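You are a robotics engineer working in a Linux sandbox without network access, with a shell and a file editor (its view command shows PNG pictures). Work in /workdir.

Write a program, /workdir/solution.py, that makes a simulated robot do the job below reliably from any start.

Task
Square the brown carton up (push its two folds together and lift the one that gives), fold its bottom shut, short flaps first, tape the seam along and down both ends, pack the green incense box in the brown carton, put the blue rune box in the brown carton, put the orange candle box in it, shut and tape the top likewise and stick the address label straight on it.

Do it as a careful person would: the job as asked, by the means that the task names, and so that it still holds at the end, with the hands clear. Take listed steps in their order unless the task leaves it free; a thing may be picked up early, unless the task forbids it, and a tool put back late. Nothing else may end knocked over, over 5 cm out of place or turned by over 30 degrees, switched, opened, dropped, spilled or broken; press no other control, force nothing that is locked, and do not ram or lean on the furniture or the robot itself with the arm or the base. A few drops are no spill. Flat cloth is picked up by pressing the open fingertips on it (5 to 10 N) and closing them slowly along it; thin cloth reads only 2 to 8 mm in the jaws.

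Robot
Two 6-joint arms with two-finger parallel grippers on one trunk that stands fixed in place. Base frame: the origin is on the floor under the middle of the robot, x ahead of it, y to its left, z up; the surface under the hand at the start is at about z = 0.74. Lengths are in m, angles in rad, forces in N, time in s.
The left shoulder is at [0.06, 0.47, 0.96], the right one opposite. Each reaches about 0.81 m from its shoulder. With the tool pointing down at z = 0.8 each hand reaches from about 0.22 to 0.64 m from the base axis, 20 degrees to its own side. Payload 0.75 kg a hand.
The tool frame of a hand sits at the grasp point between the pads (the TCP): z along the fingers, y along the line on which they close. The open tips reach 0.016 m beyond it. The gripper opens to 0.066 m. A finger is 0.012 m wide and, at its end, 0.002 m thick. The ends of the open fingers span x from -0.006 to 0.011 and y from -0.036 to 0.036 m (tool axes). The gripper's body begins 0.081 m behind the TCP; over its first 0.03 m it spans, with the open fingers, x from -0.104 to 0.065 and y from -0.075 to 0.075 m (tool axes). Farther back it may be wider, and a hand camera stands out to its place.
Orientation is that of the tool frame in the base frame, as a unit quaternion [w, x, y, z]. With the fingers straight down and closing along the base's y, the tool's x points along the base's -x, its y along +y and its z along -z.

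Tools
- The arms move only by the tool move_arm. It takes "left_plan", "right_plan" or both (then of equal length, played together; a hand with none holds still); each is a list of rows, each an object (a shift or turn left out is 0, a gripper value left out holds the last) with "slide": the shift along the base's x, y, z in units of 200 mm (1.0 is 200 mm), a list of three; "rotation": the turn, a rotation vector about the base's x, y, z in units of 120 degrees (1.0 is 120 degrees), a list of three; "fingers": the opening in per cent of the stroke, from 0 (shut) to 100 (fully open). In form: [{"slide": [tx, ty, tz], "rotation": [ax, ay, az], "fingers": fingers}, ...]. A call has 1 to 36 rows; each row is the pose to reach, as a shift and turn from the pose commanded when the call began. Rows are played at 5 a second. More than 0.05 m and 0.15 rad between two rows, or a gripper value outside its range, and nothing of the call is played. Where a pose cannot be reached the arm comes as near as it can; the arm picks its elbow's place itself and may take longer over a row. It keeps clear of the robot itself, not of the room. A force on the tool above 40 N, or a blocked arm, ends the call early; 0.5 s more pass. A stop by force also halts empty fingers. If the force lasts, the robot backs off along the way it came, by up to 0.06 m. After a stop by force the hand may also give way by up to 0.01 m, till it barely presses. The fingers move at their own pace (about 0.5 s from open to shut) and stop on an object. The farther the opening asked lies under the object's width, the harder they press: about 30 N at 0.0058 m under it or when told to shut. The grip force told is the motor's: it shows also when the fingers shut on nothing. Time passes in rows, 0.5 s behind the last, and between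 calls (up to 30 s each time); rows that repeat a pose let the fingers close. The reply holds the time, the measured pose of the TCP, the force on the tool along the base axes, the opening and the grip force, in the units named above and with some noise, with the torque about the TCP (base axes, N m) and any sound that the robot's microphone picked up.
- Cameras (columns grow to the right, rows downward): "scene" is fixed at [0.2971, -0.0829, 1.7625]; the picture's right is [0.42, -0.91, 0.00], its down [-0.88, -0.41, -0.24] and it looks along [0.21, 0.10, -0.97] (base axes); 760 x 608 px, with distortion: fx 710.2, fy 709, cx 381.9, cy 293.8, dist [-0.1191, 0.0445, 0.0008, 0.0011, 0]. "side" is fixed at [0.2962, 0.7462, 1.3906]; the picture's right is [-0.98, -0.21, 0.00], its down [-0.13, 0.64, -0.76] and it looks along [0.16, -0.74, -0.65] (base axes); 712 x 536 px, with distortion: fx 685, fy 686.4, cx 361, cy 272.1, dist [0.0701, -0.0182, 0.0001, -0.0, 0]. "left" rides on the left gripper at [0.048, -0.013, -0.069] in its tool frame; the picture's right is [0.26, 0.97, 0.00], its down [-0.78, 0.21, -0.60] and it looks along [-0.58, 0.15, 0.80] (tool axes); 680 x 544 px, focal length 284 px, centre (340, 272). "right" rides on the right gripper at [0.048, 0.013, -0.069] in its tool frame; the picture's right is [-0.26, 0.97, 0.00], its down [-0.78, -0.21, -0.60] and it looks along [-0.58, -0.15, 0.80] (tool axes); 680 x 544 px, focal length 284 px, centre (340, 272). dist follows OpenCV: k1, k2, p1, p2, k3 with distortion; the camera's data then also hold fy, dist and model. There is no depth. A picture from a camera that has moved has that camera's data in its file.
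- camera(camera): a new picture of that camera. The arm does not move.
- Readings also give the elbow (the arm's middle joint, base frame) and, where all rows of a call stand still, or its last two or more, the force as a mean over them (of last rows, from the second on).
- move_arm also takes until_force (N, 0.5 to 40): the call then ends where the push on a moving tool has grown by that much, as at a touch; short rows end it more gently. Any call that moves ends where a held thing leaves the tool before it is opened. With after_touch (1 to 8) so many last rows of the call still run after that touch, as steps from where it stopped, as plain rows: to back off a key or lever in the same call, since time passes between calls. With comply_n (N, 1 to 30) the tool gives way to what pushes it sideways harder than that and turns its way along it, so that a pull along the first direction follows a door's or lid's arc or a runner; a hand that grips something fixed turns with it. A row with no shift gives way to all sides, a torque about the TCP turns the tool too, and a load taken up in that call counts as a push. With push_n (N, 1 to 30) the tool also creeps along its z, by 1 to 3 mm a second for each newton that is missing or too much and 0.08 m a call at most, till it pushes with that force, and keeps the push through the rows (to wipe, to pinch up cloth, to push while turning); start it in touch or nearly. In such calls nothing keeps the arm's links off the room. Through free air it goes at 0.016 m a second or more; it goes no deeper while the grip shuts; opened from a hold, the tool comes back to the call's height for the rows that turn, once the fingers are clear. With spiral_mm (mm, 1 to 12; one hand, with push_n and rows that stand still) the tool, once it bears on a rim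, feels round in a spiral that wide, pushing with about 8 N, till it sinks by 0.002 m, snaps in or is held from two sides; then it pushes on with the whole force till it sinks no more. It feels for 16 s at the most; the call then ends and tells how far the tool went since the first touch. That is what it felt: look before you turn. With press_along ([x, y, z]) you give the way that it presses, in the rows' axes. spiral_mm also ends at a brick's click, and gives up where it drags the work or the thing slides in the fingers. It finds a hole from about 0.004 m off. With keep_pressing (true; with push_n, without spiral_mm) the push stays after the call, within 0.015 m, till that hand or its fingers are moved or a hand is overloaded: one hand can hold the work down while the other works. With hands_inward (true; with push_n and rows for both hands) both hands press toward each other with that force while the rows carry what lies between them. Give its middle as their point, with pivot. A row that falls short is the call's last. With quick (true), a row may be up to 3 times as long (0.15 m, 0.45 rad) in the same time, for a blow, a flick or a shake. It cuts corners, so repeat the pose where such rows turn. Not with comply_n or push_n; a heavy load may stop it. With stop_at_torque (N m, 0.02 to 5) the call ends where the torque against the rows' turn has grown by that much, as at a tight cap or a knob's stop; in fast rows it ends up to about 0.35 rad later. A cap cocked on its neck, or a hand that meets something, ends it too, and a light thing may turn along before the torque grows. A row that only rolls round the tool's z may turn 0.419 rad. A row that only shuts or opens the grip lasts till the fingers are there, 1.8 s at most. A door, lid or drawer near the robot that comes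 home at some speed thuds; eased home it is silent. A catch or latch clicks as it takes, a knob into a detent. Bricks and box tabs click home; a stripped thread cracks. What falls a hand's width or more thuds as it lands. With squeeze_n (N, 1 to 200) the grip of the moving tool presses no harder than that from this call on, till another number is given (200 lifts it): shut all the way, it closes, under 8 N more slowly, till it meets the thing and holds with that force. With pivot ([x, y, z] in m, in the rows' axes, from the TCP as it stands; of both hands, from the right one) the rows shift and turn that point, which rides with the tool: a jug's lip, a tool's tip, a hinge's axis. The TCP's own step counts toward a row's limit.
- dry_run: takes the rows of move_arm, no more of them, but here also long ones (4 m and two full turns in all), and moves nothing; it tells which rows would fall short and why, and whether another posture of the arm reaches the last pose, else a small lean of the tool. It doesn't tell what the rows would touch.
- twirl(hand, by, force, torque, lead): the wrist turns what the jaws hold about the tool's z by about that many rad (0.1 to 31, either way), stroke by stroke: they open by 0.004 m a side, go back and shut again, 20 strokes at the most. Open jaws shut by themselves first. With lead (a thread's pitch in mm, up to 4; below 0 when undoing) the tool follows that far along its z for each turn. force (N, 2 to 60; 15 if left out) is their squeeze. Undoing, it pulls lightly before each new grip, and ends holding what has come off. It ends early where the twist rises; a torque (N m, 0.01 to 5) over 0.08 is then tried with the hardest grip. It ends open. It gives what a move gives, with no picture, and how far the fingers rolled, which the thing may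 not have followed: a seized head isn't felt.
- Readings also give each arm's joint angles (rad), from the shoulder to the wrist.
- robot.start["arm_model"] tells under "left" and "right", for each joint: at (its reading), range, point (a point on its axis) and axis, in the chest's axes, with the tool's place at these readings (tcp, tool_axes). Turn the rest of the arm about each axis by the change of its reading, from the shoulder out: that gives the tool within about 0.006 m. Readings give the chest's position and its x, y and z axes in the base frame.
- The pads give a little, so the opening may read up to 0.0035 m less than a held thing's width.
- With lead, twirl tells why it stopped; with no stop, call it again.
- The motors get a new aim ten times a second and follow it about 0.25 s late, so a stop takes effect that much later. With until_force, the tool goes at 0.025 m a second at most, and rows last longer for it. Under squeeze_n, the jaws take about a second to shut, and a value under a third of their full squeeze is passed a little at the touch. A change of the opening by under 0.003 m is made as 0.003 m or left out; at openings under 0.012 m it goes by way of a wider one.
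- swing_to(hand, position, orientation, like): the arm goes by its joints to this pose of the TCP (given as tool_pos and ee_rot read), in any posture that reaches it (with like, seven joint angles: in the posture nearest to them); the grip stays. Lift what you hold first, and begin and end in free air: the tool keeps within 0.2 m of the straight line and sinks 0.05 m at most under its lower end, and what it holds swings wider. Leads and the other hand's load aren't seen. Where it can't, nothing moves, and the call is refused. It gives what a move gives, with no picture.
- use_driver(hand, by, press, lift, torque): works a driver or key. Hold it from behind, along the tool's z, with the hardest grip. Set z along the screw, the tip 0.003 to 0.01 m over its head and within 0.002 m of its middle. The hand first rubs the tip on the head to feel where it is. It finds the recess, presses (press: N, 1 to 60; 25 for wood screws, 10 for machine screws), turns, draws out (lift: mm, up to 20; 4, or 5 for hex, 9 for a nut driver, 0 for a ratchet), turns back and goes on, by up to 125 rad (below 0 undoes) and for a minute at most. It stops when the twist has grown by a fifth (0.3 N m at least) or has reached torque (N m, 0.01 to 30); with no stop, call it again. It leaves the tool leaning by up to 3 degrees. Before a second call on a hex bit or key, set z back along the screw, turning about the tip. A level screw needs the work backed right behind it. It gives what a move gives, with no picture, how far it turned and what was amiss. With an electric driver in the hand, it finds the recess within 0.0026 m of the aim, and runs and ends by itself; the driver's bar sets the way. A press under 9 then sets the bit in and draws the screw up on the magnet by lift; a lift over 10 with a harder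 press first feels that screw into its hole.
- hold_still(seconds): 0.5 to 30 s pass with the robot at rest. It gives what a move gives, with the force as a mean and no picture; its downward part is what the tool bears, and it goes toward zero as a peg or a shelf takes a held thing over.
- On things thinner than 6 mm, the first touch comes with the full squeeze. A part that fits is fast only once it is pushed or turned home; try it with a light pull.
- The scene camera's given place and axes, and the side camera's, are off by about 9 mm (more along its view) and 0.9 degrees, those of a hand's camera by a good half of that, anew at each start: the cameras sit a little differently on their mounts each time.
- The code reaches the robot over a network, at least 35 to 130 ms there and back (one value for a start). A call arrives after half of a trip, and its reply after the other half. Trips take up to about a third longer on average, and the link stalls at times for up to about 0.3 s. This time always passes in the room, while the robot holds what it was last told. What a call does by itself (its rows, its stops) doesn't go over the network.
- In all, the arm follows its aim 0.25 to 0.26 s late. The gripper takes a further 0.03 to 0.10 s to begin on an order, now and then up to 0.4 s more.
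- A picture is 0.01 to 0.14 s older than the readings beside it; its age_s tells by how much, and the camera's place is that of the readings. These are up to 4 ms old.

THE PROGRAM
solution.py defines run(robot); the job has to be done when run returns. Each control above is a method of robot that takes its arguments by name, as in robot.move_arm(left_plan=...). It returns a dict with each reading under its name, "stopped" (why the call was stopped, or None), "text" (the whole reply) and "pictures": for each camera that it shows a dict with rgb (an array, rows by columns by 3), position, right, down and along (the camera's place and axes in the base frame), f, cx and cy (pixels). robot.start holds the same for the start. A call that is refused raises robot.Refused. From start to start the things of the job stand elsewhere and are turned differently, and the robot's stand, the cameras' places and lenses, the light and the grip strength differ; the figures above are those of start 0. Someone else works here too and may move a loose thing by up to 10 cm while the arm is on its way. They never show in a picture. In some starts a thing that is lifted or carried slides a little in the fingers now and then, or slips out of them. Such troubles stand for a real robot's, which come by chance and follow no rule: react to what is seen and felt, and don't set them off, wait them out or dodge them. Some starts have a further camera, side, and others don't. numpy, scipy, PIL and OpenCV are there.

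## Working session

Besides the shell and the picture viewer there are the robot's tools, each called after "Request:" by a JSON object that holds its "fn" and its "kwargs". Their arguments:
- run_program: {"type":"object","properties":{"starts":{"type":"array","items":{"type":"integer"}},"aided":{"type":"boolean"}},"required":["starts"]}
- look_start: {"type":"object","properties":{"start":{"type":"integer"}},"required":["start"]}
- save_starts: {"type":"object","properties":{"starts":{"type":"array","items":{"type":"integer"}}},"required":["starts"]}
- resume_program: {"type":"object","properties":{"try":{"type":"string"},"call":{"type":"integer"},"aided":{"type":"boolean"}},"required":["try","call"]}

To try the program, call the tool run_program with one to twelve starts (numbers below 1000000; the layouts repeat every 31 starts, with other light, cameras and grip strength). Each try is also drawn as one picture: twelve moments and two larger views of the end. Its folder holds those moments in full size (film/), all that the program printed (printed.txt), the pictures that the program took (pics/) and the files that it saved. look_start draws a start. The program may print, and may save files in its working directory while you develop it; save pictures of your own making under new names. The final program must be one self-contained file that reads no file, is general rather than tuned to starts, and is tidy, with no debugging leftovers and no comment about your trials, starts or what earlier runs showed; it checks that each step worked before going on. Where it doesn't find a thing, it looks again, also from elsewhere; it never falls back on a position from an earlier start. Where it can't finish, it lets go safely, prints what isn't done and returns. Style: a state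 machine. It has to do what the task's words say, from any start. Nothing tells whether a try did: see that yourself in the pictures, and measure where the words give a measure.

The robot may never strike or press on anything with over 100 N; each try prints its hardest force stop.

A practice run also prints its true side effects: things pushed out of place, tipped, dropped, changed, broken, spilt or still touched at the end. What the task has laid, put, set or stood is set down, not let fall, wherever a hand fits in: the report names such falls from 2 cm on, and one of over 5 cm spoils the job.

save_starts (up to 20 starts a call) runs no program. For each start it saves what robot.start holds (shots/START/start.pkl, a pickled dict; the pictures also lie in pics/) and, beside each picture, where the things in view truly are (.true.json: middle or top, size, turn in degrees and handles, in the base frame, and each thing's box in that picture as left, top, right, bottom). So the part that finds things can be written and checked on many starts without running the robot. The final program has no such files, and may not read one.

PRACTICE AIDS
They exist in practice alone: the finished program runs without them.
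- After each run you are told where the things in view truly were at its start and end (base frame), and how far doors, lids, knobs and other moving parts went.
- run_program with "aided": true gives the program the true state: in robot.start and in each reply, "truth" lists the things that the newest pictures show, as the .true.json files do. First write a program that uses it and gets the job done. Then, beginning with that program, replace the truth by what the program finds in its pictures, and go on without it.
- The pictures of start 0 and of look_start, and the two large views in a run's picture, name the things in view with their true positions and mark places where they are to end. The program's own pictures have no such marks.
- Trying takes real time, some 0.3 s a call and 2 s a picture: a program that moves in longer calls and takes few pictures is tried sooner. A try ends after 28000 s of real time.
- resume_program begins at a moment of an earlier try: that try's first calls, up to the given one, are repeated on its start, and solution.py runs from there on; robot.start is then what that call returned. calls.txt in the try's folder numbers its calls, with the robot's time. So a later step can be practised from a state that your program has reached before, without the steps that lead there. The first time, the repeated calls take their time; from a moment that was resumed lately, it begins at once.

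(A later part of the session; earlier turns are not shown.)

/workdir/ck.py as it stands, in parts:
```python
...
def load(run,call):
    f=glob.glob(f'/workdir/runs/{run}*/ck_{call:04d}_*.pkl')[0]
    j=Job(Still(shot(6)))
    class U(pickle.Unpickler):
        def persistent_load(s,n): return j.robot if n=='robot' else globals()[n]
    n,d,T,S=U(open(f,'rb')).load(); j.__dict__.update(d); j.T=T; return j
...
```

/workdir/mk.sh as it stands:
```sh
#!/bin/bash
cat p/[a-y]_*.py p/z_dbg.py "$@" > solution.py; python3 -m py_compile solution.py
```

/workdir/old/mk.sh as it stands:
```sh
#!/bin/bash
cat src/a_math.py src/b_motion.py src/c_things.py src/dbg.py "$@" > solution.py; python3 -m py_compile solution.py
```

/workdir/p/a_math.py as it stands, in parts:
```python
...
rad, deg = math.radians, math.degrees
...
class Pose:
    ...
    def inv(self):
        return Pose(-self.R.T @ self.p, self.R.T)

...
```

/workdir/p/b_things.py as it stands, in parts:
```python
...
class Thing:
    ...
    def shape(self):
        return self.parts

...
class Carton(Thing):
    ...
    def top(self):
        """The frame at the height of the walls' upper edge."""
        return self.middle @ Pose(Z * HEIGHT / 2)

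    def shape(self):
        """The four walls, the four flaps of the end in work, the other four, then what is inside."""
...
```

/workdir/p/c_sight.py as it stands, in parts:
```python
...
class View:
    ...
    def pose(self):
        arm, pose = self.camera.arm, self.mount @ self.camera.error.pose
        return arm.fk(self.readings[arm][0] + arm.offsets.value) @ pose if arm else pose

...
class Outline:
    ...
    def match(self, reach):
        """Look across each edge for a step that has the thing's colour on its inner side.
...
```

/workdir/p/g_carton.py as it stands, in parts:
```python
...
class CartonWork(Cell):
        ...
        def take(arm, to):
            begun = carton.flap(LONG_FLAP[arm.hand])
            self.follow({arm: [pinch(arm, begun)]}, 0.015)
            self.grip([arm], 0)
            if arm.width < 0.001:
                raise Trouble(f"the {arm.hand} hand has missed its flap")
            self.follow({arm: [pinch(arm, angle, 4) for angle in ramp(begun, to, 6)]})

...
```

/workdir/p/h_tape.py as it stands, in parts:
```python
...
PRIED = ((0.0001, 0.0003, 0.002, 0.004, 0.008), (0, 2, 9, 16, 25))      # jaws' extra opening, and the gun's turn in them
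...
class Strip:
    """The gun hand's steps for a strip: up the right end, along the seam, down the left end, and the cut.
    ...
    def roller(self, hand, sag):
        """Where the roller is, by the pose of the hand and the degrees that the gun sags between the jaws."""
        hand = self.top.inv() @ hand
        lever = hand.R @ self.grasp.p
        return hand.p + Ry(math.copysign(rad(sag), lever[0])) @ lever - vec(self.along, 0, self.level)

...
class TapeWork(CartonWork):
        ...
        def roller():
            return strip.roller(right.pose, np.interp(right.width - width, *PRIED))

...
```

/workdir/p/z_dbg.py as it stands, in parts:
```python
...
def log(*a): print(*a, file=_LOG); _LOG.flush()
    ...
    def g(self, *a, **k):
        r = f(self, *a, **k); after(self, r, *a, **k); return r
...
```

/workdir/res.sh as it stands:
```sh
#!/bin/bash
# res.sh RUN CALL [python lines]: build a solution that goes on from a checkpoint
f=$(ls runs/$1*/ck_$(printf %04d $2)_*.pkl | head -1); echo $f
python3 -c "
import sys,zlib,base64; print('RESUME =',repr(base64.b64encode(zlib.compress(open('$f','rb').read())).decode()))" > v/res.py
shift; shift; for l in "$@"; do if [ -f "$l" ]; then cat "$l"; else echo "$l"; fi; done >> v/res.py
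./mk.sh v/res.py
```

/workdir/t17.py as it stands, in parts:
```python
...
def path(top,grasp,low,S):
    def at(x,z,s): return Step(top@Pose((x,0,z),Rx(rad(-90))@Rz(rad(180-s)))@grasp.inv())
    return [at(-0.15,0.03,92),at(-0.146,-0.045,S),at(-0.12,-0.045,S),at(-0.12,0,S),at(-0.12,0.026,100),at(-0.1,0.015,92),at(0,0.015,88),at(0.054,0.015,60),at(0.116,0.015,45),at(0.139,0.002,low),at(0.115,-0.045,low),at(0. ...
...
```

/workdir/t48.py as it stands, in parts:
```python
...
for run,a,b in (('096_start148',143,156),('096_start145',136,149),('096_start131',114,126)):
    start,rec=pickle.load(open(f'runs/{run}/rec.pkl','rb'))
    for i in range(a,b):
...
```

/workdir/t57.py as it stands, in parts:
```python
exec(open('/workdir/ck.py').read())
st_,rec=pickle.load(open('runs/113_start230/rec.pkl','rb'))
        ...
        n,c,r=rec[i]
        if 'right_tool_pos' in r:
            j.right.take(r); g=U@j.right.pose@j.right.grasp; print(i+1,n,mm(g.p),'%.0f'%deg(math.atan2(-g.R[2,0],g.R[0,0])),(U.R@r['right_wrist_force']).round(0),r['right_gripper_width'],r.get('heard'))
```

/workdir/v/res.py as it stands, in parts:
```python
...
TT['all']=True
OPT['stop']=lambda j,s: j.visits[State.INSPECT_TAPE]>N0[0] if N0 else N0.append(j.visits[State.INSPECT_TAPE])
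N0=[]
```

```bash
cd /workdir && cat $(ls -d runs/*/ | sort | tail -1)/log.txt | cut -c1-200
```

```text
    46 c(-3,-0) w21.8 est(-141,1,-44) true(-142,0,-45) -0 
    31 c(-3,-0) w21.8 est(-125,1,-50) true(-125,-0,-49) -0 r
    34 c(-3,-0) w23.1 est(-128,2,-65) true(-126,-2,-63) 5 Sr
    41 c(-3,-0) w24.8 est(-130,2,-71) true(-125,-4,-68) 11 
    41 c(-3,-0) w25.4 est(-130,2,-69) true(-126,-4,-67) 13 
    41 c(-3,-0) w25.4 est(-129,2,-59) true(-126,-3,-60) 15 r
    41 c(-3,-0) w25.7 est(-130,2,-54) true(-126,-4,-54) 15 
    41 c(-3,-0) w26.1 est(-131,4,-51) true(-126,-1,-50) 16 Sr
    41 c(-3,-0) w26.1 est(-131,4,-39) true(-125,-2,-37) 15 
    41 c(-3,-0) w26.1 est(-131,4,-27) true(-126,-0,-26) 16 r
    41 c(-3,-0) w26.1 est(-130,5,-16) true(-126,-2,-14) 15 
    41 c(-3,-0) w26.1 est(-131,4,-8) true(-126,-1,-7) 16 r
    49 c(-3,-0) w21.8 est(-100,-0,23) true(-100,-10,19) -0 
    51 c(-3,-0) w21.8 est(-99,-1,19) true(-94,-12,16) -1 r
    55 c(-3,-1) w21.8 est(-13,1,26) true(-9,-10,25) -1 rrr
    61 c(-3,-1) w21.8 est(136,-2,0) true(134,-12,3) -1 rrr
    31 c(-3,-1) w21.8 est(128,1,-10) true(126,-8,-11) -2 r
    34 c(-3,-1) w23.1 est(128,-2,-26) true(127,-8,-21) -6 
    41 c(-3,-1) w24.4 est(129,-5,-53) true(127,-13,-50) -11 
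    63 c(-3,-1) w24.1 est(207,1,59) true(210,-8,57) -11 S
    (141, 27) -142,-45 -125,-49r -126,-63/5Sr -125,-68/11 -126,-67/13 -126,-60/15r -126,-54/15 -126,-50/16Sr -125,-37/15 -126,-26/16r -126,-14/15 -126,-7/16r -100,19 -94,16r -9,25rrr 134,3rrr 126,-11r
604 TAPE rg0.70/9(-3,4,-6) rg0.55/9(-1,2,-2) cf0.83 OK M (457,-68,793) h123 90 90 90 90 90 | T d(-2,2,1) dh0.3 tilt0 90 90 90 90 90 / 90 90 90 90
calls 672 cpu 5
```

```bash
cd /workdir && ls runs/114_start230/film | tail -4; python3 -c "
import cv2,glob,numpy as np
fs=sorted(glob.glob('runs/114_start230/film/*'))[-2:]; print(fs)
ims=[cv2.imread(f) for f in fs]; print([i.shape for i in ims]); h=min(i.shape[0] for i in ims); cv2.imwrite('v/o.png',np.hstack([i[:h] for i in ims]))"
```

```text
08_831s.png
09_1051s.png
10_1127s.png
11_1231s.png
['runs/114_start230/film/10_1127s.png', 'runs/114_start230/film/11_1231s.png']
[(400, 640, 3), (400, 640, 3)]
```

View /workdir/v/o.png

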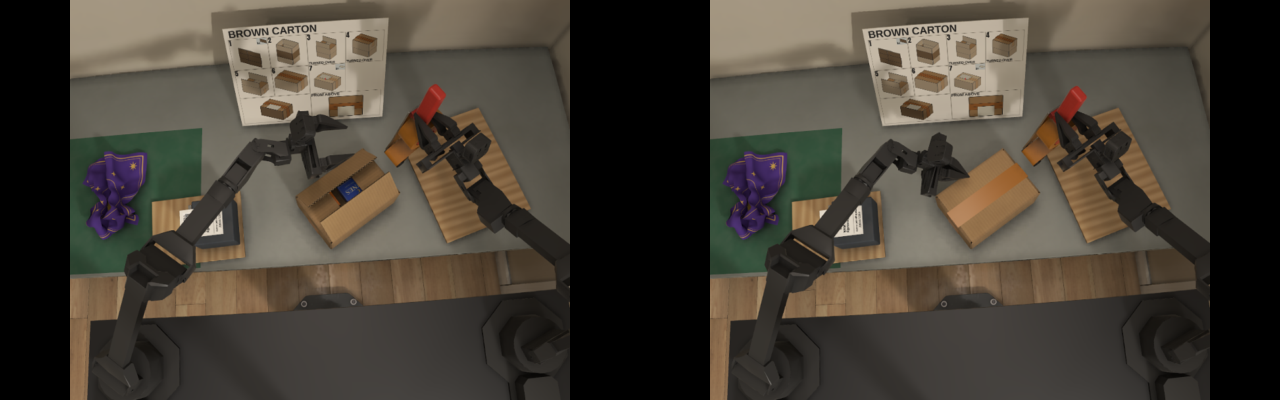

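```bash
cd /workdir && export OMP_NUM_THREADS=1 OPENBLAS_NUM_THREADS=1 && cat > t60.py <<'EOF'
exec(open('/workdir/ck.py').read())
import re
for run in sorted(sum((glob.glob(f'runs/{a}_*') for a in sys.argv[1:]),[])):
    run=os.path.basename(run); L=[l.split() for l in open(f'runs/{run}/log.txt') if re.match(r'\d+ [A-Z]',l)]; st_,rec=pickle.load(open(f'runs/{run}/rec.pkl','rb')); base=int(L[0][0])
    for l,nx in zip(L,L[1:]):
        if l[1]!='TAPE' or nx[1]!='INSPECT_TAPE': continue
        a,e=int(l[0]),int(nx[0]); j=load(run,e); U=j.carton.top.inv(); out=[]; w0=None; sl=None
        for i in range(a,e):
            n,c,r=rec[i-base]
            if 'right_tool_pos' not in r: continue
            j.right.take(r); g=U@j.right.pose@j.right.grasp; w=r['right_gripper_width']; s=deg(math.atan2(-g.R[2,0],g.R[0,0]))%360
            if g.p[0]>0.095 and s>140 and i>a+30:
                w0=w0 or w; sl=180-s; h=str(r.get('heard') or '').replace('rip','r').replace('snap','S').replace(', ','')
                z=Strip(j.carton.top,j.right.grasp,150,10).roller(j.right.pose,np.interp(w-w0,*PRIED))
                if z[0]<0.134 or h: out.append(f'{z[2]*1e3:.0f}'+(f'/{(w-w0)*1e3:.1f}' if w>w0+1e-4 else '')+h)
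        print(run[4:].replace('start',''),'%.0f'%(sl or 0),' '.join(out),'=>',nx[3][:10])
EOF
python3 t60.py 107 113
```

```text
158 1 -10r -9 -15r -26 -37r -42 => #####0.56
158 14 -8 -6r -17r -35/0.4 -39/0.4r => #####0.53
159 0 -14 -12 -19 -31 -44 => .....-0.01
159 1 -10r -10 -15 -26r -37 -44r => #####0.49
159 21 -11r -9 -26/0.4r -39/0.6 -46/0.7 => #####0.38
161 1 -10r -8 -15 -25r -35 -44r => #####0.42
161 21 -10r -10 -27/0.5r -41/0.8 -45/0.8 => #####0.42
163 -1 -15 -15r -21 -31r -41 => #####0.47
163 22 -11r -7 -16r -36/0.3 -44/0.4 => #####0.51
186 1 -12r -12 -16 -27r -39 -44 => #####0.51
186 0 2r -4 -9 -11 -13r -13 -17 -29r -42 => #####0.54
186 -2 -10 -4 2r 1 -16/0.5 -33/1.1 -49/1.7 => #####0.53
186 15 -9r -3 -16r -28r -38 -42r => #####0.51
207 0 -2r -13 -12r -18r -30 -41r -44 => #####0.44
207 11 -4r -5 -5/0.2r -44/2.1r => #####0.42
210 1 -15 -14r -20r -31 -41r -45 => #####0.57
210 2 -8r -7 -13 -23r -34 -43r => #####0.57
219 1 -12r -10 -14 -25r -39 -40 -46 => #####0.51
219 17 -12r -9 -19r -30 -39r -43 => #####0.44
226 1 -10r -9 -14 -26r -36r -43 => #####0.51
227 1 -12 -11r -17r -27 -38r -44 => #####0.56
228 1 -12r -13/0.2 -20/0.2r -31/0.2 -42/0.2r -46/0.2 => #####0.55
228 14 -12/0.2 -10/0.2 -20/0.2 -36/0.4 -46/0.8 => M
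228 19 -14/0.2r -10/0.2 -35/1.2r -41/1.2 -44/1.2 => #####0.46
230 0 -13 -12r -16r -28 -39r -44 => #####0.48
230 15 -5 -21/1.3 -45/2.3 => .....0.00
230 13 -5 -32/2.0 -43/2.6 => .....0.02
230 12 -6 -36/2.3 => .....0.02
230 15 -10 -11 -10 -31/1.6r -52/2.6 => #####0.51
231 1 -14 -13r -19r -31 -41r -45 => #####0.54
231 15 -9r -7 -23/0.3r -34/0.3 -42/0.3r => #####0.61
233 1 -14r -13 -19 -30 -42r => #####0.63
233 22 -8 -14/0.4r -22/0.4 -35/0.4 -45/0.7r => #####0.62
```

```bash
cd /workdir && ./res.sh 113_start230 604 v/tt.py "OPT['stop']=lambda j,s: s not in (State.TAPE,State.INSPECT_TAPE)"
```

```text
runs/113_start230/ck_0604_TAPE.pkl
```

Request:
{"fn": "resume_program", "kwargs": {"try": "113_start230", "call": 604, "aided": true}}

```text
start 230: the program ran to its end; ended at 1462 s after 188 calls; force stops 0; side effects: order gun is still touched; order gun does not stay where it was left; picture: runs/115_start230/film.png
truly, at the start (base frame, m): brown carton middle [0.465, 0.085, 0.742], turned -90.0 degrees; green incense box middle [0.408, 0.453, 0.762], turned -174.0 degrees; brown carton inside top [0.42, 0.085, 0.818], turned -90.0 degrees; blue rune box middle [0.663, -0.45, 0.765], turned 102.0 degrees; orange candle box middle [0.572, -0.493, 0.774], turned 113.0 degrees; address label middle [0.416, 0.318, 0.824], turned -177.0 degrees; brown carton left bottom flap middle [0.38, 0.12, 0.748], turned to 0.0 degrees (shut 90.0, open 0.0); brown carton front bottom flap middle [0.376, 0.085, 0.742], turned to 0.0 degrees (shut 90.0, open 0.0); label feeder middle [0.418, 0.292, 0.786], turned -177.0 degrees; brown carton left wall middle [0.465, 0.12, 0.748], turned to 2.0 degrees (shut 90.0, open 0.0); brown carton back bottom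 flap middle [0.376, -0.065, 0.751], turned to 0.0 degrees (shut 90.0, open 0.0); brown carton left top flap middle [0.55, 0.12, 0.748], turned to 0.0 degrees (shut 90.0, open 0.0); order board middle [0.414, 0.353, 0.744], turned -177.0 degrees; brown carton front top flap middle [0.554, 0.085, 0.742], turned to 0.0 degrees (shut 90.0, open 0.0); brown carton back wall middle [0.465, -0.065, 0.751], turned to 178.0 degrees (shut 90.0, open 0.0); brown carton back top flap middle [0.554, -0.065, 0.751], turned to 0.0 degrees (shut 90.0, open 0.0)
truly, at the end (base frame, m): brown carton middle [0.527, -0.033, 0.792], turned -57.0 degrees; green incense box middle [0.428, -0.102, 0.76], turned 125.0 degrees; address label middle [0.416, 0.318, 0.824], turned -177.0 degrees; red tape gun middle [0.574, -0.243, 1.003], turned 128.0 degrees; brown carton left top flap middle [0.423, -0.013, 0.839], turned to 90.0 degrees (shut 90.0, open 0.0); brown carton left wall middle [0.402, 0.019, 0.792], turned to 89.7 degrees (shut 90.0, open 0.0); brown carton right top flap middle [0.502, -0.137, 0.839], turned to 90.0 degrees (shut 90.0, open 0.0); label feeder middle [0.418, 0.292, 0.786], turned -177.0 degrees; brown carton front top flap middle [0.495, -0.054, 0.843], turned to 90.3 degrees (shut 90.0, open 0.0); brown carton right wall middle [0.523, -0.169, 0.792], turned to 89.7 degrees (shut 90.0, open 0.0); brown carton back top flap middle [0.43, -0.096, 0.843], turned to 90.1 degrees (shut 90.0, open 0.0); brown carton left bottom flap middle [0.423, -0.013, 0.745], turned to 89.7 degrees (shut 90.0, open 0.0); brown carton back wall middle [0.398, -0.117, 0.792], turned to 90.3 degrees (shut 90.0, open 0.0); order board middle [0.414, 0.353, 0.744], turned -177.0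 degrees; tape gun board middle [0.528, -0.418, 0.744], turned 107.0 degrees; carton leaflet middle [0.815, 0.01, 0.873], turned -90.0 degrees
truly, parts that move: brown carton left bottom flap turns from 90 (shut) to 0 (open) degrees: 0 at the start, 0 to 89.7 on the way, 89.7 at the end; brown carton front bottom flap turns from 90 (shut) to 0 (open) degrees: 0 at the start, 0 to 90 on the way, 90 at the end; brown carton left wall turns from 90 (shut) to 0 (open) degrees: 2 at the start, 2 to 89.7 on the way, 89.7 at the end; brown carton back bottom flap turns from 90 (shut) to 0 (open) degrees: 0 at the start, 0 to 0 on the way, 0 at the end; brown carton left top flap turns from 90 (shut) to 0 (open) degrees: 0 at the start, 0 to 90 on the way, 90 at the end; brown carton front top flap turns from 90 (shut) to 0 (open) degrees: 0 at the start, 0 to 90.3 on the way, 90.3 at the end; brown carton back wall turns from 90 (shut) to 0 (open) degrees: 178 at the start, 90.3 to 178 on the way, 90.3 at the end; brown carton back top flap turns from 90 (shut) to 0 (open) degrees: 0 at the start, 0 to 90.3 on the way, 90.1 at the end
```

```bash
cd /workdir && cat $(ls -d runs/*/ | sort | tail -1)/log.txt | cut -c1-330
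```

```text
    (141, 27) -141,-48 -126,-45r -125,-57/4Sr -126,-62/11 -126,-63/13 -126,-57/14r -126,-51/15 -126,-43/15Sr -126,-32/15r -126,-22/15 -126,-10/15r -126,-5/15 -101,23 -92,15r -6,28rr 137,4rrr 127,-9 126,-20/-6 127,-46/-11 208,60/-10S
604 TAPE rg0.72/9(-2,5,-6) rg0.56/9(-1,2,-3) cf0.88 OK M (457,-67,793) h123 90 90 90 90 90 | T d(-2,3,1) dh0.2 tilt0 90 90 90 90 90 / 90 90 90 90
667 INSPECT_TAPE #################0.47 .....0.02 M (454,-69,793) h124 90 90 90 90 90 | T d(-5,1,1) dh1.7 tilt0 90 90 90 90 90 / 90 90 90 90
    (141, 27) -136,-45 -126,-48r -126,-59/6 -125,-61/10Sr -125,-62/13 -126,-61/15r -125,-57/16 -126,-51/17 -126,-41/17Sr -125,-29/16r -125,-17/16 -125,-9/16r -105,22 -95,15r -6,26rrr 140,8rrr 126,1r 114,13r 93,15 90,13/4 82,14/7 78,15/9 205,60/-9S
670 TAPE rg0.58/6(-2,6,-3) rg0.59/6(-2,6,-3) cf0.73 OK M (454,-66,793) h123 90 90 90 90 90 | T d(-7,6,1) dh0.2 tilt0 90 90 90 90 90 / 90 90 90 90
728 INSPECT_TAPE #################0.47 ##...0.01 M (456,-72,793) h125 90 90 90 90 90 | T d(-5,1,1) dh1.6 tilt0 90 90 90 90 90 / 90 90 90 90
    (141, 27) -138,-49 -126,-52 -125,-68/7 -126,-73/12r -127,-71/14 -126,-61/14 -126,-55/15r -126,-54/16 -127,-44/17Sr -127,-34/17 -126,-22/17 -126,-11/17r -104,20r -96,15r -8,25rr 140,9rrrr 126,-2 126,-34/-10 214,60/-11S
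731 TAPE rg0.76/4(-1,7,-4) rg0.59/4(-1,4,-2) cf0.74 OK M (457,-70,793) h123 90 90 90 90 90 | T d(-6,5,1) dh0.5 tilt0 90 90 90 90 90 / 90 90 90 90
789 INSPECT_TAPE #################0.49 ##...0.00 M (457,-74,793) h125 90 90 90 90 90 | T d(-5,1,1) dh1.8 tilt0 90 90 90 90 90 / 90 90 90 90
calls 792 cpu 13
```

```bash
cd /workdir && ls && wc -l p/* && cp -r p old/p_115 && cat p/h_tape.py
```

```text
__pycache__
an1.py
an10.py
an11.py
an12.py
an2.py
an3.py
an4.py
an5.py
an6.py
an7.py
an8.py
an9.py
br.sh
ck.py
core.py
crop.py
e1.py
ed.py
ex
fl.sh
last.sh
lib.py
mk.sh
mosaic.py
off.py
old
p
par.sh
pics
rd.py
res.sh
runs
sent.py
shots
show.sh
sl.sh
sm.sh
solution.py
src
start0
t1.py
t10.py
t11.py
t12.py
t13.py
t14.py
t15.py
t16.py
t17.py
t18.py
t19.py
t2.py
t20.py
t21.py
t22.py
t23.py
t24.py
t25.py
t26.py
t27.py
t28.py
t29.py
t3.py
t30.py
t31.py
t32.py
t33.py
t4.py
t40.py
t41.py
t42.py
t43.py
t44.py
t45.py
t46.py
t47.py
t48.py
t5.py
t50.py
t51.py
t52.py
t53.py
t54.py
t55.py
t56.py
t57.py
t58.py
t59.py
t6.py
t60.py
t7.py
t8.py
t8b.py
t9.py
v
   240 p/a_math.py
   247 p/b_things.py
   297 p/c_sight.py
   253 p/d_motion.py
   138 p/e_plan.py
   319 p/f_cell.py
   444 p/g_carton.py
   352 p/h_tape.py
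   269 p/i_pack.py
   220 p/j_job.py
   116 p/z_dbg.py
  2895 total


# ------------------------------------------------------------------ taping

ON_WALL, ON_TOP, TAIL = HALF_LENGTH + ROLLER, BOARD - 0.0005 + ROLLER, -0.046     # places of the roller's middle
BRINK, LANDING = -0.007, -0.099                         # at the top of an end, and at the start of the seam
PRIED = ((0.0001, 0.0003, 0.002, 0.004, 0.008), (0, 2, 9, 16, 25))      # jaws' extra opening, and the gun's turn in them
TAPE_SHOWS = 0.18                                       # by so much tape is stronger in colour than card
SLIPPING = (0.008, 0.003, 0.008, 0.025, 0.07, 0.025)    # spreads of a thing's pose between the fingers
LEANS = (-15, -8, -22)                                  # of the fingers on the gun's handle


def gun_grip(lean):
    """The tool in the gun's frame: only the pads are on the handle, as near to the roll as leaves that free to turn."""
    return touch(Pose(), vec(-0.177 + 0.0008 * lean, 0.032, -0.0135), aim(0, lean, 180)).pose


class Strip:
    """The gun hand's steps for a strip: up the right end, along the seam, down the left end, and the cut.

    A hard push across the gun pries the jaws open, so on the ends it lies as flat as the table and the arm allow:
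    at the slopes steep and low at the strip's ends, and flatter towards the top.
    """

    def __init__(self, top, grasp, steep, low):
        self.top, self.grasp = top, grasp
        self.steep, self.low = (steep, min(176, steep + 18)), (low, max(-4, low - 16))
        self.along = self.level = 0.0       # how far off the carton has been felt to be

    def at(self, x, z, slope=92, ahead=0.0, down=0.0):
        gun = self.top @ Pose((x + self.along, 0, z + self.level), Rx(rad(-90)) @ Rz(rad(180 - slope)))
        return Step(gun @ self.grasp.inv(), self.top.R @ vec(ahead, 0, -down), self.grasp.p)

    def up(self, z, force=0.0, off=0.0):
        return self.at(-ON_WALL - off, z, np.interp(z, (TAIL, 0), self.steep), force)

    def down(self, z, force=0.0, off=0.0):
        return self.at(ON_WALL + off, z, np.interp(z, (TAIL, 0), self.low), -force)

    def roller(self, hand, sag):
        """Where the roller is, by the pose of the hand and the degrees that the gun sags between the jaws."""
        hand = self.top.inv() @ hand
        lever = hand.R @ self.grasp.p
        return hand.p + Ry(math.copysign(rad(sag), lever[0])) @ lever - vec(self.along, 0, self.level)

    def lower(self):
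        return [self.at(-ON_WALL - 0.025, 0.03), self.up(0, off=0.025), self.up(TAIL, off=0.016)]

    def hop(self, x, z):
        """From there on the right end to over the seam. Pressed round the edge lying flat, the gun would cut its tape."""
        return [self.at(x - 0.005, z, self.steep[1]), self.at(x - 0.006, z + 0.012, self.steep[1] - 15),
                self.at(-ON_WALL + 0.004, 0.03, 120), self.at(LANDING - 0.002, 0.028, 98)]

    def land(self, x):
        return [self.at(x, ON_TOP, 98), self.at(x + 0.002, ON_TOP, 98, 1.5, 8)]

    def begin(self):
        at = self.at
        return [at(-0.085, ON_TOP, 98, 1, 10), at(-0.02, ON_TOP, 95, 1, 10), at(-0.01, ON_TOP), at(-0.008, ON_TOP + 0.012)]

    def go_on(self):
        at = self.at
        return [at(-0.018, ON_TOP + 0.008), at(-0.016, ON_TOP), at(-0.012, ON_TOP, 90, 0, 9), at(0.054, ON_TOP, 68, 0, 9),
                at(0.114, ON_TOP, 50, 0, 8), at(0.123, ON_TOP, 47, 0, 3), at(0.138, ON_TOP, 22 + self.low[1] / 2),
                self.down(BRINK, off=0.014)]

    def cut(self):
        return [self.at(ON_WALL, TAIL, 66, -3), self.at(ON_WALL + 0.04, TAIL, 66), self.at(ON_WALL + 0.045, 0.07, 68)]

    def steps(self):
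        return (self.lower() + [self.up(TAIL)] + self.hop(-ON_WALL, BRINK) + self.begin() + self.go_on()
                + [self.down(BRINK), self.down(TAIL)] + self.cut())


def holding_shut(top, lean):
    """The other hand's steps: its open fingers press both long flaps down, one on either side of the seam."""
    def at(x, z, force=0.0):
        return touch(top, vec(x, 0, z), aim(180, lean), REAR_CORNER, -Z * force)

    return [at(0.05, 0.075), at(0.05, 0.05), at(0.05, 0.003, 18), at(0.05, 0.006), at(0.055, 0.04), at(0.1, 0.05)]


def bracing(top, x, heading, lean, push=0.0):
    """Then it steadies the carton from the far flap, beside the tape."""
    def at(z, force=0.0):
        return touch(top, vec(x, -0.058, z), aim(heading, lean), REAR_CORNER, -Z * force)

    return [at(0.035), at(0.003), at(0.003, push), at(0.003), at(0.04)]


class TapeWork(CartonWork):
    """Fetching the tape gun, taping the seam with it and putting it back."""

    def __init__(self, robot):
        super().__init__(robot)
        self.gun_home = None            # where the gun belongs while it is in use

    def regrasp(self, arm, views, pivots):
        """Learn from pictures how the thing in a hand lies. It may have slid along its x, and pivoted by one of these angles."""
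        held, pin, pivot, slide = Thing(arm.thing.name, arm.thing.parts, arm.grasp), Pose(X * 0.003), 0, 0

        def score(pivot, slide):
            held.put(arm.pose @ pin @ Pose(R=Ry(rad(pivot))) @ pin.inv() @ Pose(arm.grasp.R[:, 0] * slide), SLIPPING)
            return showing(held, views, self.things)

        for _ in range(2):
            pivot = max(pivots, key=lambda pivot: score(pivot, slide))
            slide = max(np.r_[-0.012:0.04:0.004], key=lambda slide: score(pivot, slide))
        score(pivot, slide)
        fit([held], views, self.things, (12, 8, 4, 2))
        seen = agreement(held, views, self.things) > SURE * 0.7
        if seen:
            arm.carry(arm.thing, arm.pose.inv() @ held.pose)
        return seen

    def take(self, arm, thing, grasp, least):
        """Close a hand on a thing that it has been put around."""
        self.grip([arm], 0)
        if arm.width < least:
            raise Trouble(f"the {arm.hand} hand has missed the {thing.name}")
        arm.carry(thing, grasp)
        arm.origin = arm.aim
        self.things = [other for other in self.things if other is not thing]

    def release(self, arm, opening):
        arm.carry(None)
        self.grip([arm], opening)

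    # -------------------------------------------------------------- the gun

    def carry_gun(self, goal):
        """Take the gun to a posture so that its weight twists it least between the pads.

        If need be, the wrist turns over on the way while it is nearly straight and the forearm nearly level.
        """
        arm = self.right
        start, detours = arm.goal, [[]]
        for lift, pitch, share in around((0.3, 0, 0.6, -0.3), (0, 0.15, 0.3, -0.15), (0.5, 0, 1)):
            level = (start[0] + (goal[0] - start[0]) * share, lift, math.pi / 2 - lift - pitch)
            detours.append([vec(*level, q[3], math.copysign(0.25, q[4]), q[5]) for q in (start, goal)])

        def cost(vias):
            ends = [start, *vias, goal]
            R = arm.fk(np.vstack([np.linspace(a, b, 12) for a, b in zip(ends, ends[1:])])).R
            twist = np.abs((np.cross(R @ arm.load[1], Z) * R[..., 1]).sum(-1)).max() * self.gun.weight
            return max(twist, 0.15) + 0.004 * np.abs(np.diff(ends, axis=0)).sum()

        self.travel(arm, goal, detours=sorted(detours, key=cost))

    def tipping(self, home, lying, hanging, twist, towards, swivel, tilt):
        """Steps from over the lying gun to the lifted one, given the grip for either. It is first stood up on its toe.

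        Where the wrist cannot turn far enough, the gun lies a little twisted about the grip.
        """
        home = home @ flat_pose(*lying.p[:2], rad(twist)) @ Pose(-lying.p * (1, 1, 0))
        corners, side = np.vstack([part.corners() for part in self.gun.parts]), Rz(rad(towards)) @ X
        toe, steps = corners[np.argmax(corners @ (side - Z))], []
        for t in np.linspace(0, 1, 7):
            gun = Pose(toe, Rz(rad(swivel) * t ** 1.5) @ rv(np.cross(Z, side) * rad(tilt) * t)) @ Pose(-toe)
            gun = gun.moved(Z * (corners[:, 2].min() - (gun @ corners)[:, 2].min()))
            steps.append(Step(home @ gun @ lying.toward(hanging, t)))
        return ([steps[0].moved(home.R @ vec(-0.005, 0, 0.055))] + steps
                + [steps[-1].moved(Z * 0.03), steps[-1].moved(Z * 0.08)])

    def gun_way(self, home, grips):
        """The best way to take the gun from a pose, or lay it there, with one of these pairs of grips."""
        arm, gun = self.right, self.gun
        solids, touchable = self.surroundings(gun, *self.trays), [self.table] + solids_of(self.trays)
        held = gun.balls(grips[0][1].inv())

        def room(postures):
            return np.minimum(clearance(arm.cover(postures, 0.04), solids, touchable),
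                              clearance(arm.cover(postures, 0.02, held), solids) + 0.005)

        options = around(range(len(grips)), (0, 8, -8, 15, -15), (0, 25, -25, 50, -50, 65, -65), range(-120, 121, 30),
                         (79, 70))
        way = best_way(arm, lambda k, *rest: self.tipping(home, *grips[k], *rest), options, room,
                       strays((0, 0, 0, 0, 79), (0.04, 0.006, 0.001, 0.0008, 0.012)))
        if way is None:
            raise NoWay("the tape gun is out of reach")
        return way

    def fetching(self):
        """The best way to take the gun from where it lies, and the grip that it gives."""
        grips = [(gun_grip(lean),) * 2 for lean in LEANS]
        way = self.gun_way(self.gun.pose, grips)
        return way, grips[way.option[0]][0]

    def take_gun(self):
        arm, gun = self.right, self.gun
        self.spot(gun)
        way, grip = self.fetching()
        self.approach({arm: way}, 0.04)
        self.confirm(gun, arm)
        steps = self.tipping(gun.pose, grip, grip, *way.option[1:])
        self.follow({arm: [steps[1].toward(steps[0], 0.25)]}, 0.015)
        self.settle(arm)
        self.follow({arm: [steps[1].moved(-Z * 0.001)]}, 0.004)
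        self.take(arm, gun, grip.inv(), 0.012)
        self.gun_home = self.gun_home or gun.pose
        arm.load = (Z * 4, arm.grasp @ vec(-0.175, 0.04, 0))
        self.follow({arm: steps[2:-2]}, 0.012)
        arm.carry(gun, arm.grasp)
        self.follow({arm: steps[-2:]}, 0.012)

    def put_gun_back(self):
        """Stand the gun on its toe and lay it down; if need be, it pivots between the pads as it goes down."""
        arm, gun = self.right, self.gun
        grip = arm.grasp.inv()
        way = self.gun_way(self.gun_home, [(grip, grip)] + [(Pose(grip.p, gun_grip(lean).R), grip) for lean in LEANS])
        self.carry_gun(way.postures[-1])
        self.follow({arm: [way.steps[-2], way.steps[-3].moved(Z * 0.012)]}, 0.02)
        self.settle(arm)
        self.follow({arm: way.steps[-3:-2]}, 0.004)
        arm.load = (Z * 4, arm.grasp @ vec(-0.175, 0.04, 0))
        self.follow({arm: way.steps[-4:0:-1]}, 0.012)
        gun.put(self.gun_home @ gun.rest.inv())
        self.release(arm, 0.04)
        self.follow({arm: way.steps[:1]})
        self.things.append(gun)
        self.rest(arm)
        if self.track(gun, self.visit(arm, gun.centre) + [self.picture(self.scene)]) < SURE:
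            self.spot(gun)
        astray = norm(gun.centre - self.gun_home @ gun.pose.inv() @ gun.centre)
        if astray > 0.04 or gun.pose.gap(self.gun_home)[1] > rad(26):
            raise Trouble("the tape gun has not come to lie in its place")
        self.gun_home = None

    # -------------------------------------------------------------- the seam

    def taping_ways(self, grasp):
        """Ways for the gun hand, and for the other one holding and bracing."""
        left, right, carton = self.left, self.right, self.carton
        if abs(wrap(carton.ground.yaw - rad(132))) > rad(25):
            raise NoWay("the carton is turned the wrong way for taping")
        held, solids = self.gun.balls(grasp), self.obstacles(carton, self.gun)
        tape = best_way(right, lambda *slopes: Strip(carton.top, grasp, *slopes).steps(),
                        around((172, 162, 152, 147, 141, 134), (2, 10, 14, 17, 20, 23, 27, 35)),
                        lambda postures: clearance(right.cover(postures, 0.02, held), solids),
                        strays((172, 2), (0.003, 0.01)), enough=0.006)
        if tape is None:
            raise NoWay("the seam is out of the gun's reach")
        along = (carton.top.inv() @ right.fk(tape.postures[::3]).p)[:, 0]
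        first, second = [swept(right.cover(tape.postures[::3][part], 0.02, held)) for part in (along < 0, along > -0.06)]
        hold = self.plan(left, lambda lean: holding_shut(carton.top, lean), around((45, 55, 35, 25)), strays(45, [0.003]),
                         moving=[carton], opening=STROKE, other=first, least=-0.005)
        brace = self.plan(left, lambda *option: bracing(carton.top, *option),
                          around((-0.03, 0.02, 0.06), (135, 120, 150), (58, 50, 66)),
                          strays((-0.03, 135, 58), (0.5, 0.002, 0.004)), moving=[carton], other=second, least=-0.005)
        return {"tape": tape, "hold": hold, "brace": brace}

    def taping_place(self):
        def place(ahead, aside, turn):
            return flat_pose(max(0.455, self.edge + 0.08) + ahead, aside, rad(124 + turn))

        return self.place_for(partial(self.taping_ways, self.fetching()[1].inv()),
                              around((0, 0.02, 0.04, -0.02), (-0.07, -0.09, -0.05, -0.025, 0, 0.03), (0, 8, 16)), place,
                              strays((0, -0.07, 0), (1.5, 1.5, 0.003)))

    def poise_gun(self):
        """Hang the gun beside the seam's end. It pivots between the pads as it is carried, so look how it hangs."""
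        left, right = self.left, self.right
        for pivots in (np.r_[-60:40:3], np.r_[-6:7:3], (0,)):
            self.carry_gun(self.taping_ways(right.grasp)["tape"].postures[0])
            self.settle(right)
            before, roll = right.grasp, right.pose @ right.grasp @ self.gun.parts[1].pose.p
            views = self.glance(left, roll, 0.27, deg(self.carton.ground.yaw) - 205, 55) + [self.picture(self.scene)]
            if not self.regrasp(right, views, pivots):
                raise Trouble("the tape gun is not to be made out in the hand")
            if before.gap(right.grasp)[0] < 0.008:
                break

    def tape(self, push):
        """Lay one strip, while the other hand steadies the carton with that push.

        The strip is sound if it rips off the roll low on the first end and does not snap from there to the cut.
        """
        left, right, carton = self.left, self.right, self.carton
        self.poise_gun()
        tape, hold, brace = self.taping_ways(right.grasp).values()
        holds = self.come_to(carton, {left: hold}, STROKE)[left]
        strip, width = Strip(carton.top, right.grasp, *tape.option), right.width

        def roller():
            return strip.roller(right.pose, np.interp(right.width - width, *PRIED))

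        def go(steps, pace=0.008):
            self.follow({right: steps}, pace)

        def roll(wall, z, goal, force):
            """Meet an end wall at a height and roll along it to another; gives what is heard up to each height."""
            self.settle(right)
            go([wall(z), wall(z, 2)])
            x, way, sounds = roller()[0], np.sign(goal - z), []
            strip.along += np.clip(x - math.copysign(ON_WALL, x), -0.012, 0.012)
            go([wall(z, force - 1)])
            for _ in range(14):
                height = roller()[2]
                sounds.append((height, self.listen()))
                if (goal - height) * way < 0.003:
                    break
                z += way * np.clip((goal - height) * way * 0.8, 0.004, 0.011)
                go([wall(z, force)])
            return sounds

        self.follow({left: holds[1:3]}, 0.006)
        carton.expect(**{name: (90, 0) for name in carton.FLAPS})
        go(strip.lower(), 0.015)
        self.listen()
        first = roll(strip.up, TAIL, BRINK, 8)
        go(strip.hop(*roller()[::2]))
        self.settle(right)
        go(strip.land(LANDING))
        if roller()[0] < 0.004 - HALF_LENGTH:
            go([strip.at(LANDING, 0.026, 98)] + strip.land(LANDING + 0.008))
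        strip.level += np.clip(roller()[2] - ON_TOP, -0.006, 0.006)
        go(strip.begin())

        self.follow({left: holds[3:]}, 0.012)
        self.travel(left, brace.postures[0], 0)
        braces = bracing(carton.top, *brace.option, push)
        self.follow({left: braces[1:3]}, 0.008)
        go(strip.go_on())
        last = roll(strip.down, BRINK + 0.002, TAIL + 0.004, 7)
        go(strip.cut())
        self.follow({left: braces[3:]}, 0.01)
        self.carry_gun(tape.postures[0])
        return (any(sound for height, sound in first if height < TAIL + 0.014)
                and not any("snap" in sound for height, sound in first + last if height > TAIL + 0.014))

    def tape_shows(self, views, line, aside):
        """For points on a line of the carton: how much stronger their colour is than that so far aside (nan if hidden)."""
        points = self.carton.top @ (line[:, None] + Y * vec(-0.007, 0.007, -aside, aside)[:, None])
        votes = []
        for view in views:
            seen, strength = view.shows(points), View.sample(view.strength, view.project(points))
            card = np.median(strength[:, 2:][seen[:, 2:]]) if seen[:, 2:].any() else np.nan
            votes.append(np.where(seen[:, :2].all(1), strength[:, :2].min(1) - card, np.nan))
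        return np.fmax.reduce(votes)

    def look_at_tape(self):
        """Whether tape covers the whole seam, and whether it goes down the left end; also reads the long flaps."""
        carton, views = self.carton, self.look_round()
        share = self.locate(views, **{name: (90, 0) for name in carton.FLAPS})
        seam = self.tape_shows(views, np.linspace((-0.1, 0, BOARD), (0.1, 0, BOARD), 17), 0.062)
        if share < SURE or (seam > TAPE_SHOWS).mean() < 0.3:
            if self.locate(views, near=(50, 25), far=(50, 25)) < SURE:
                raise Trouble("the carton is not as expected")
            return False, False
        facing = [view for view in views if (carton.top.inv() @ view.pose.p)[0] > HALF_LENGTH + 0.08] or views
        tail = self.tape_shows(facing, np.linspace((HALF_LENGTH, 0, -0.008), (HALF_LENGTH, 0, -0.036), 5), 0.05)
        return not (seam < TAPE_SHOWS).any(), not (tail < TAPE_SHOWS).any()
```

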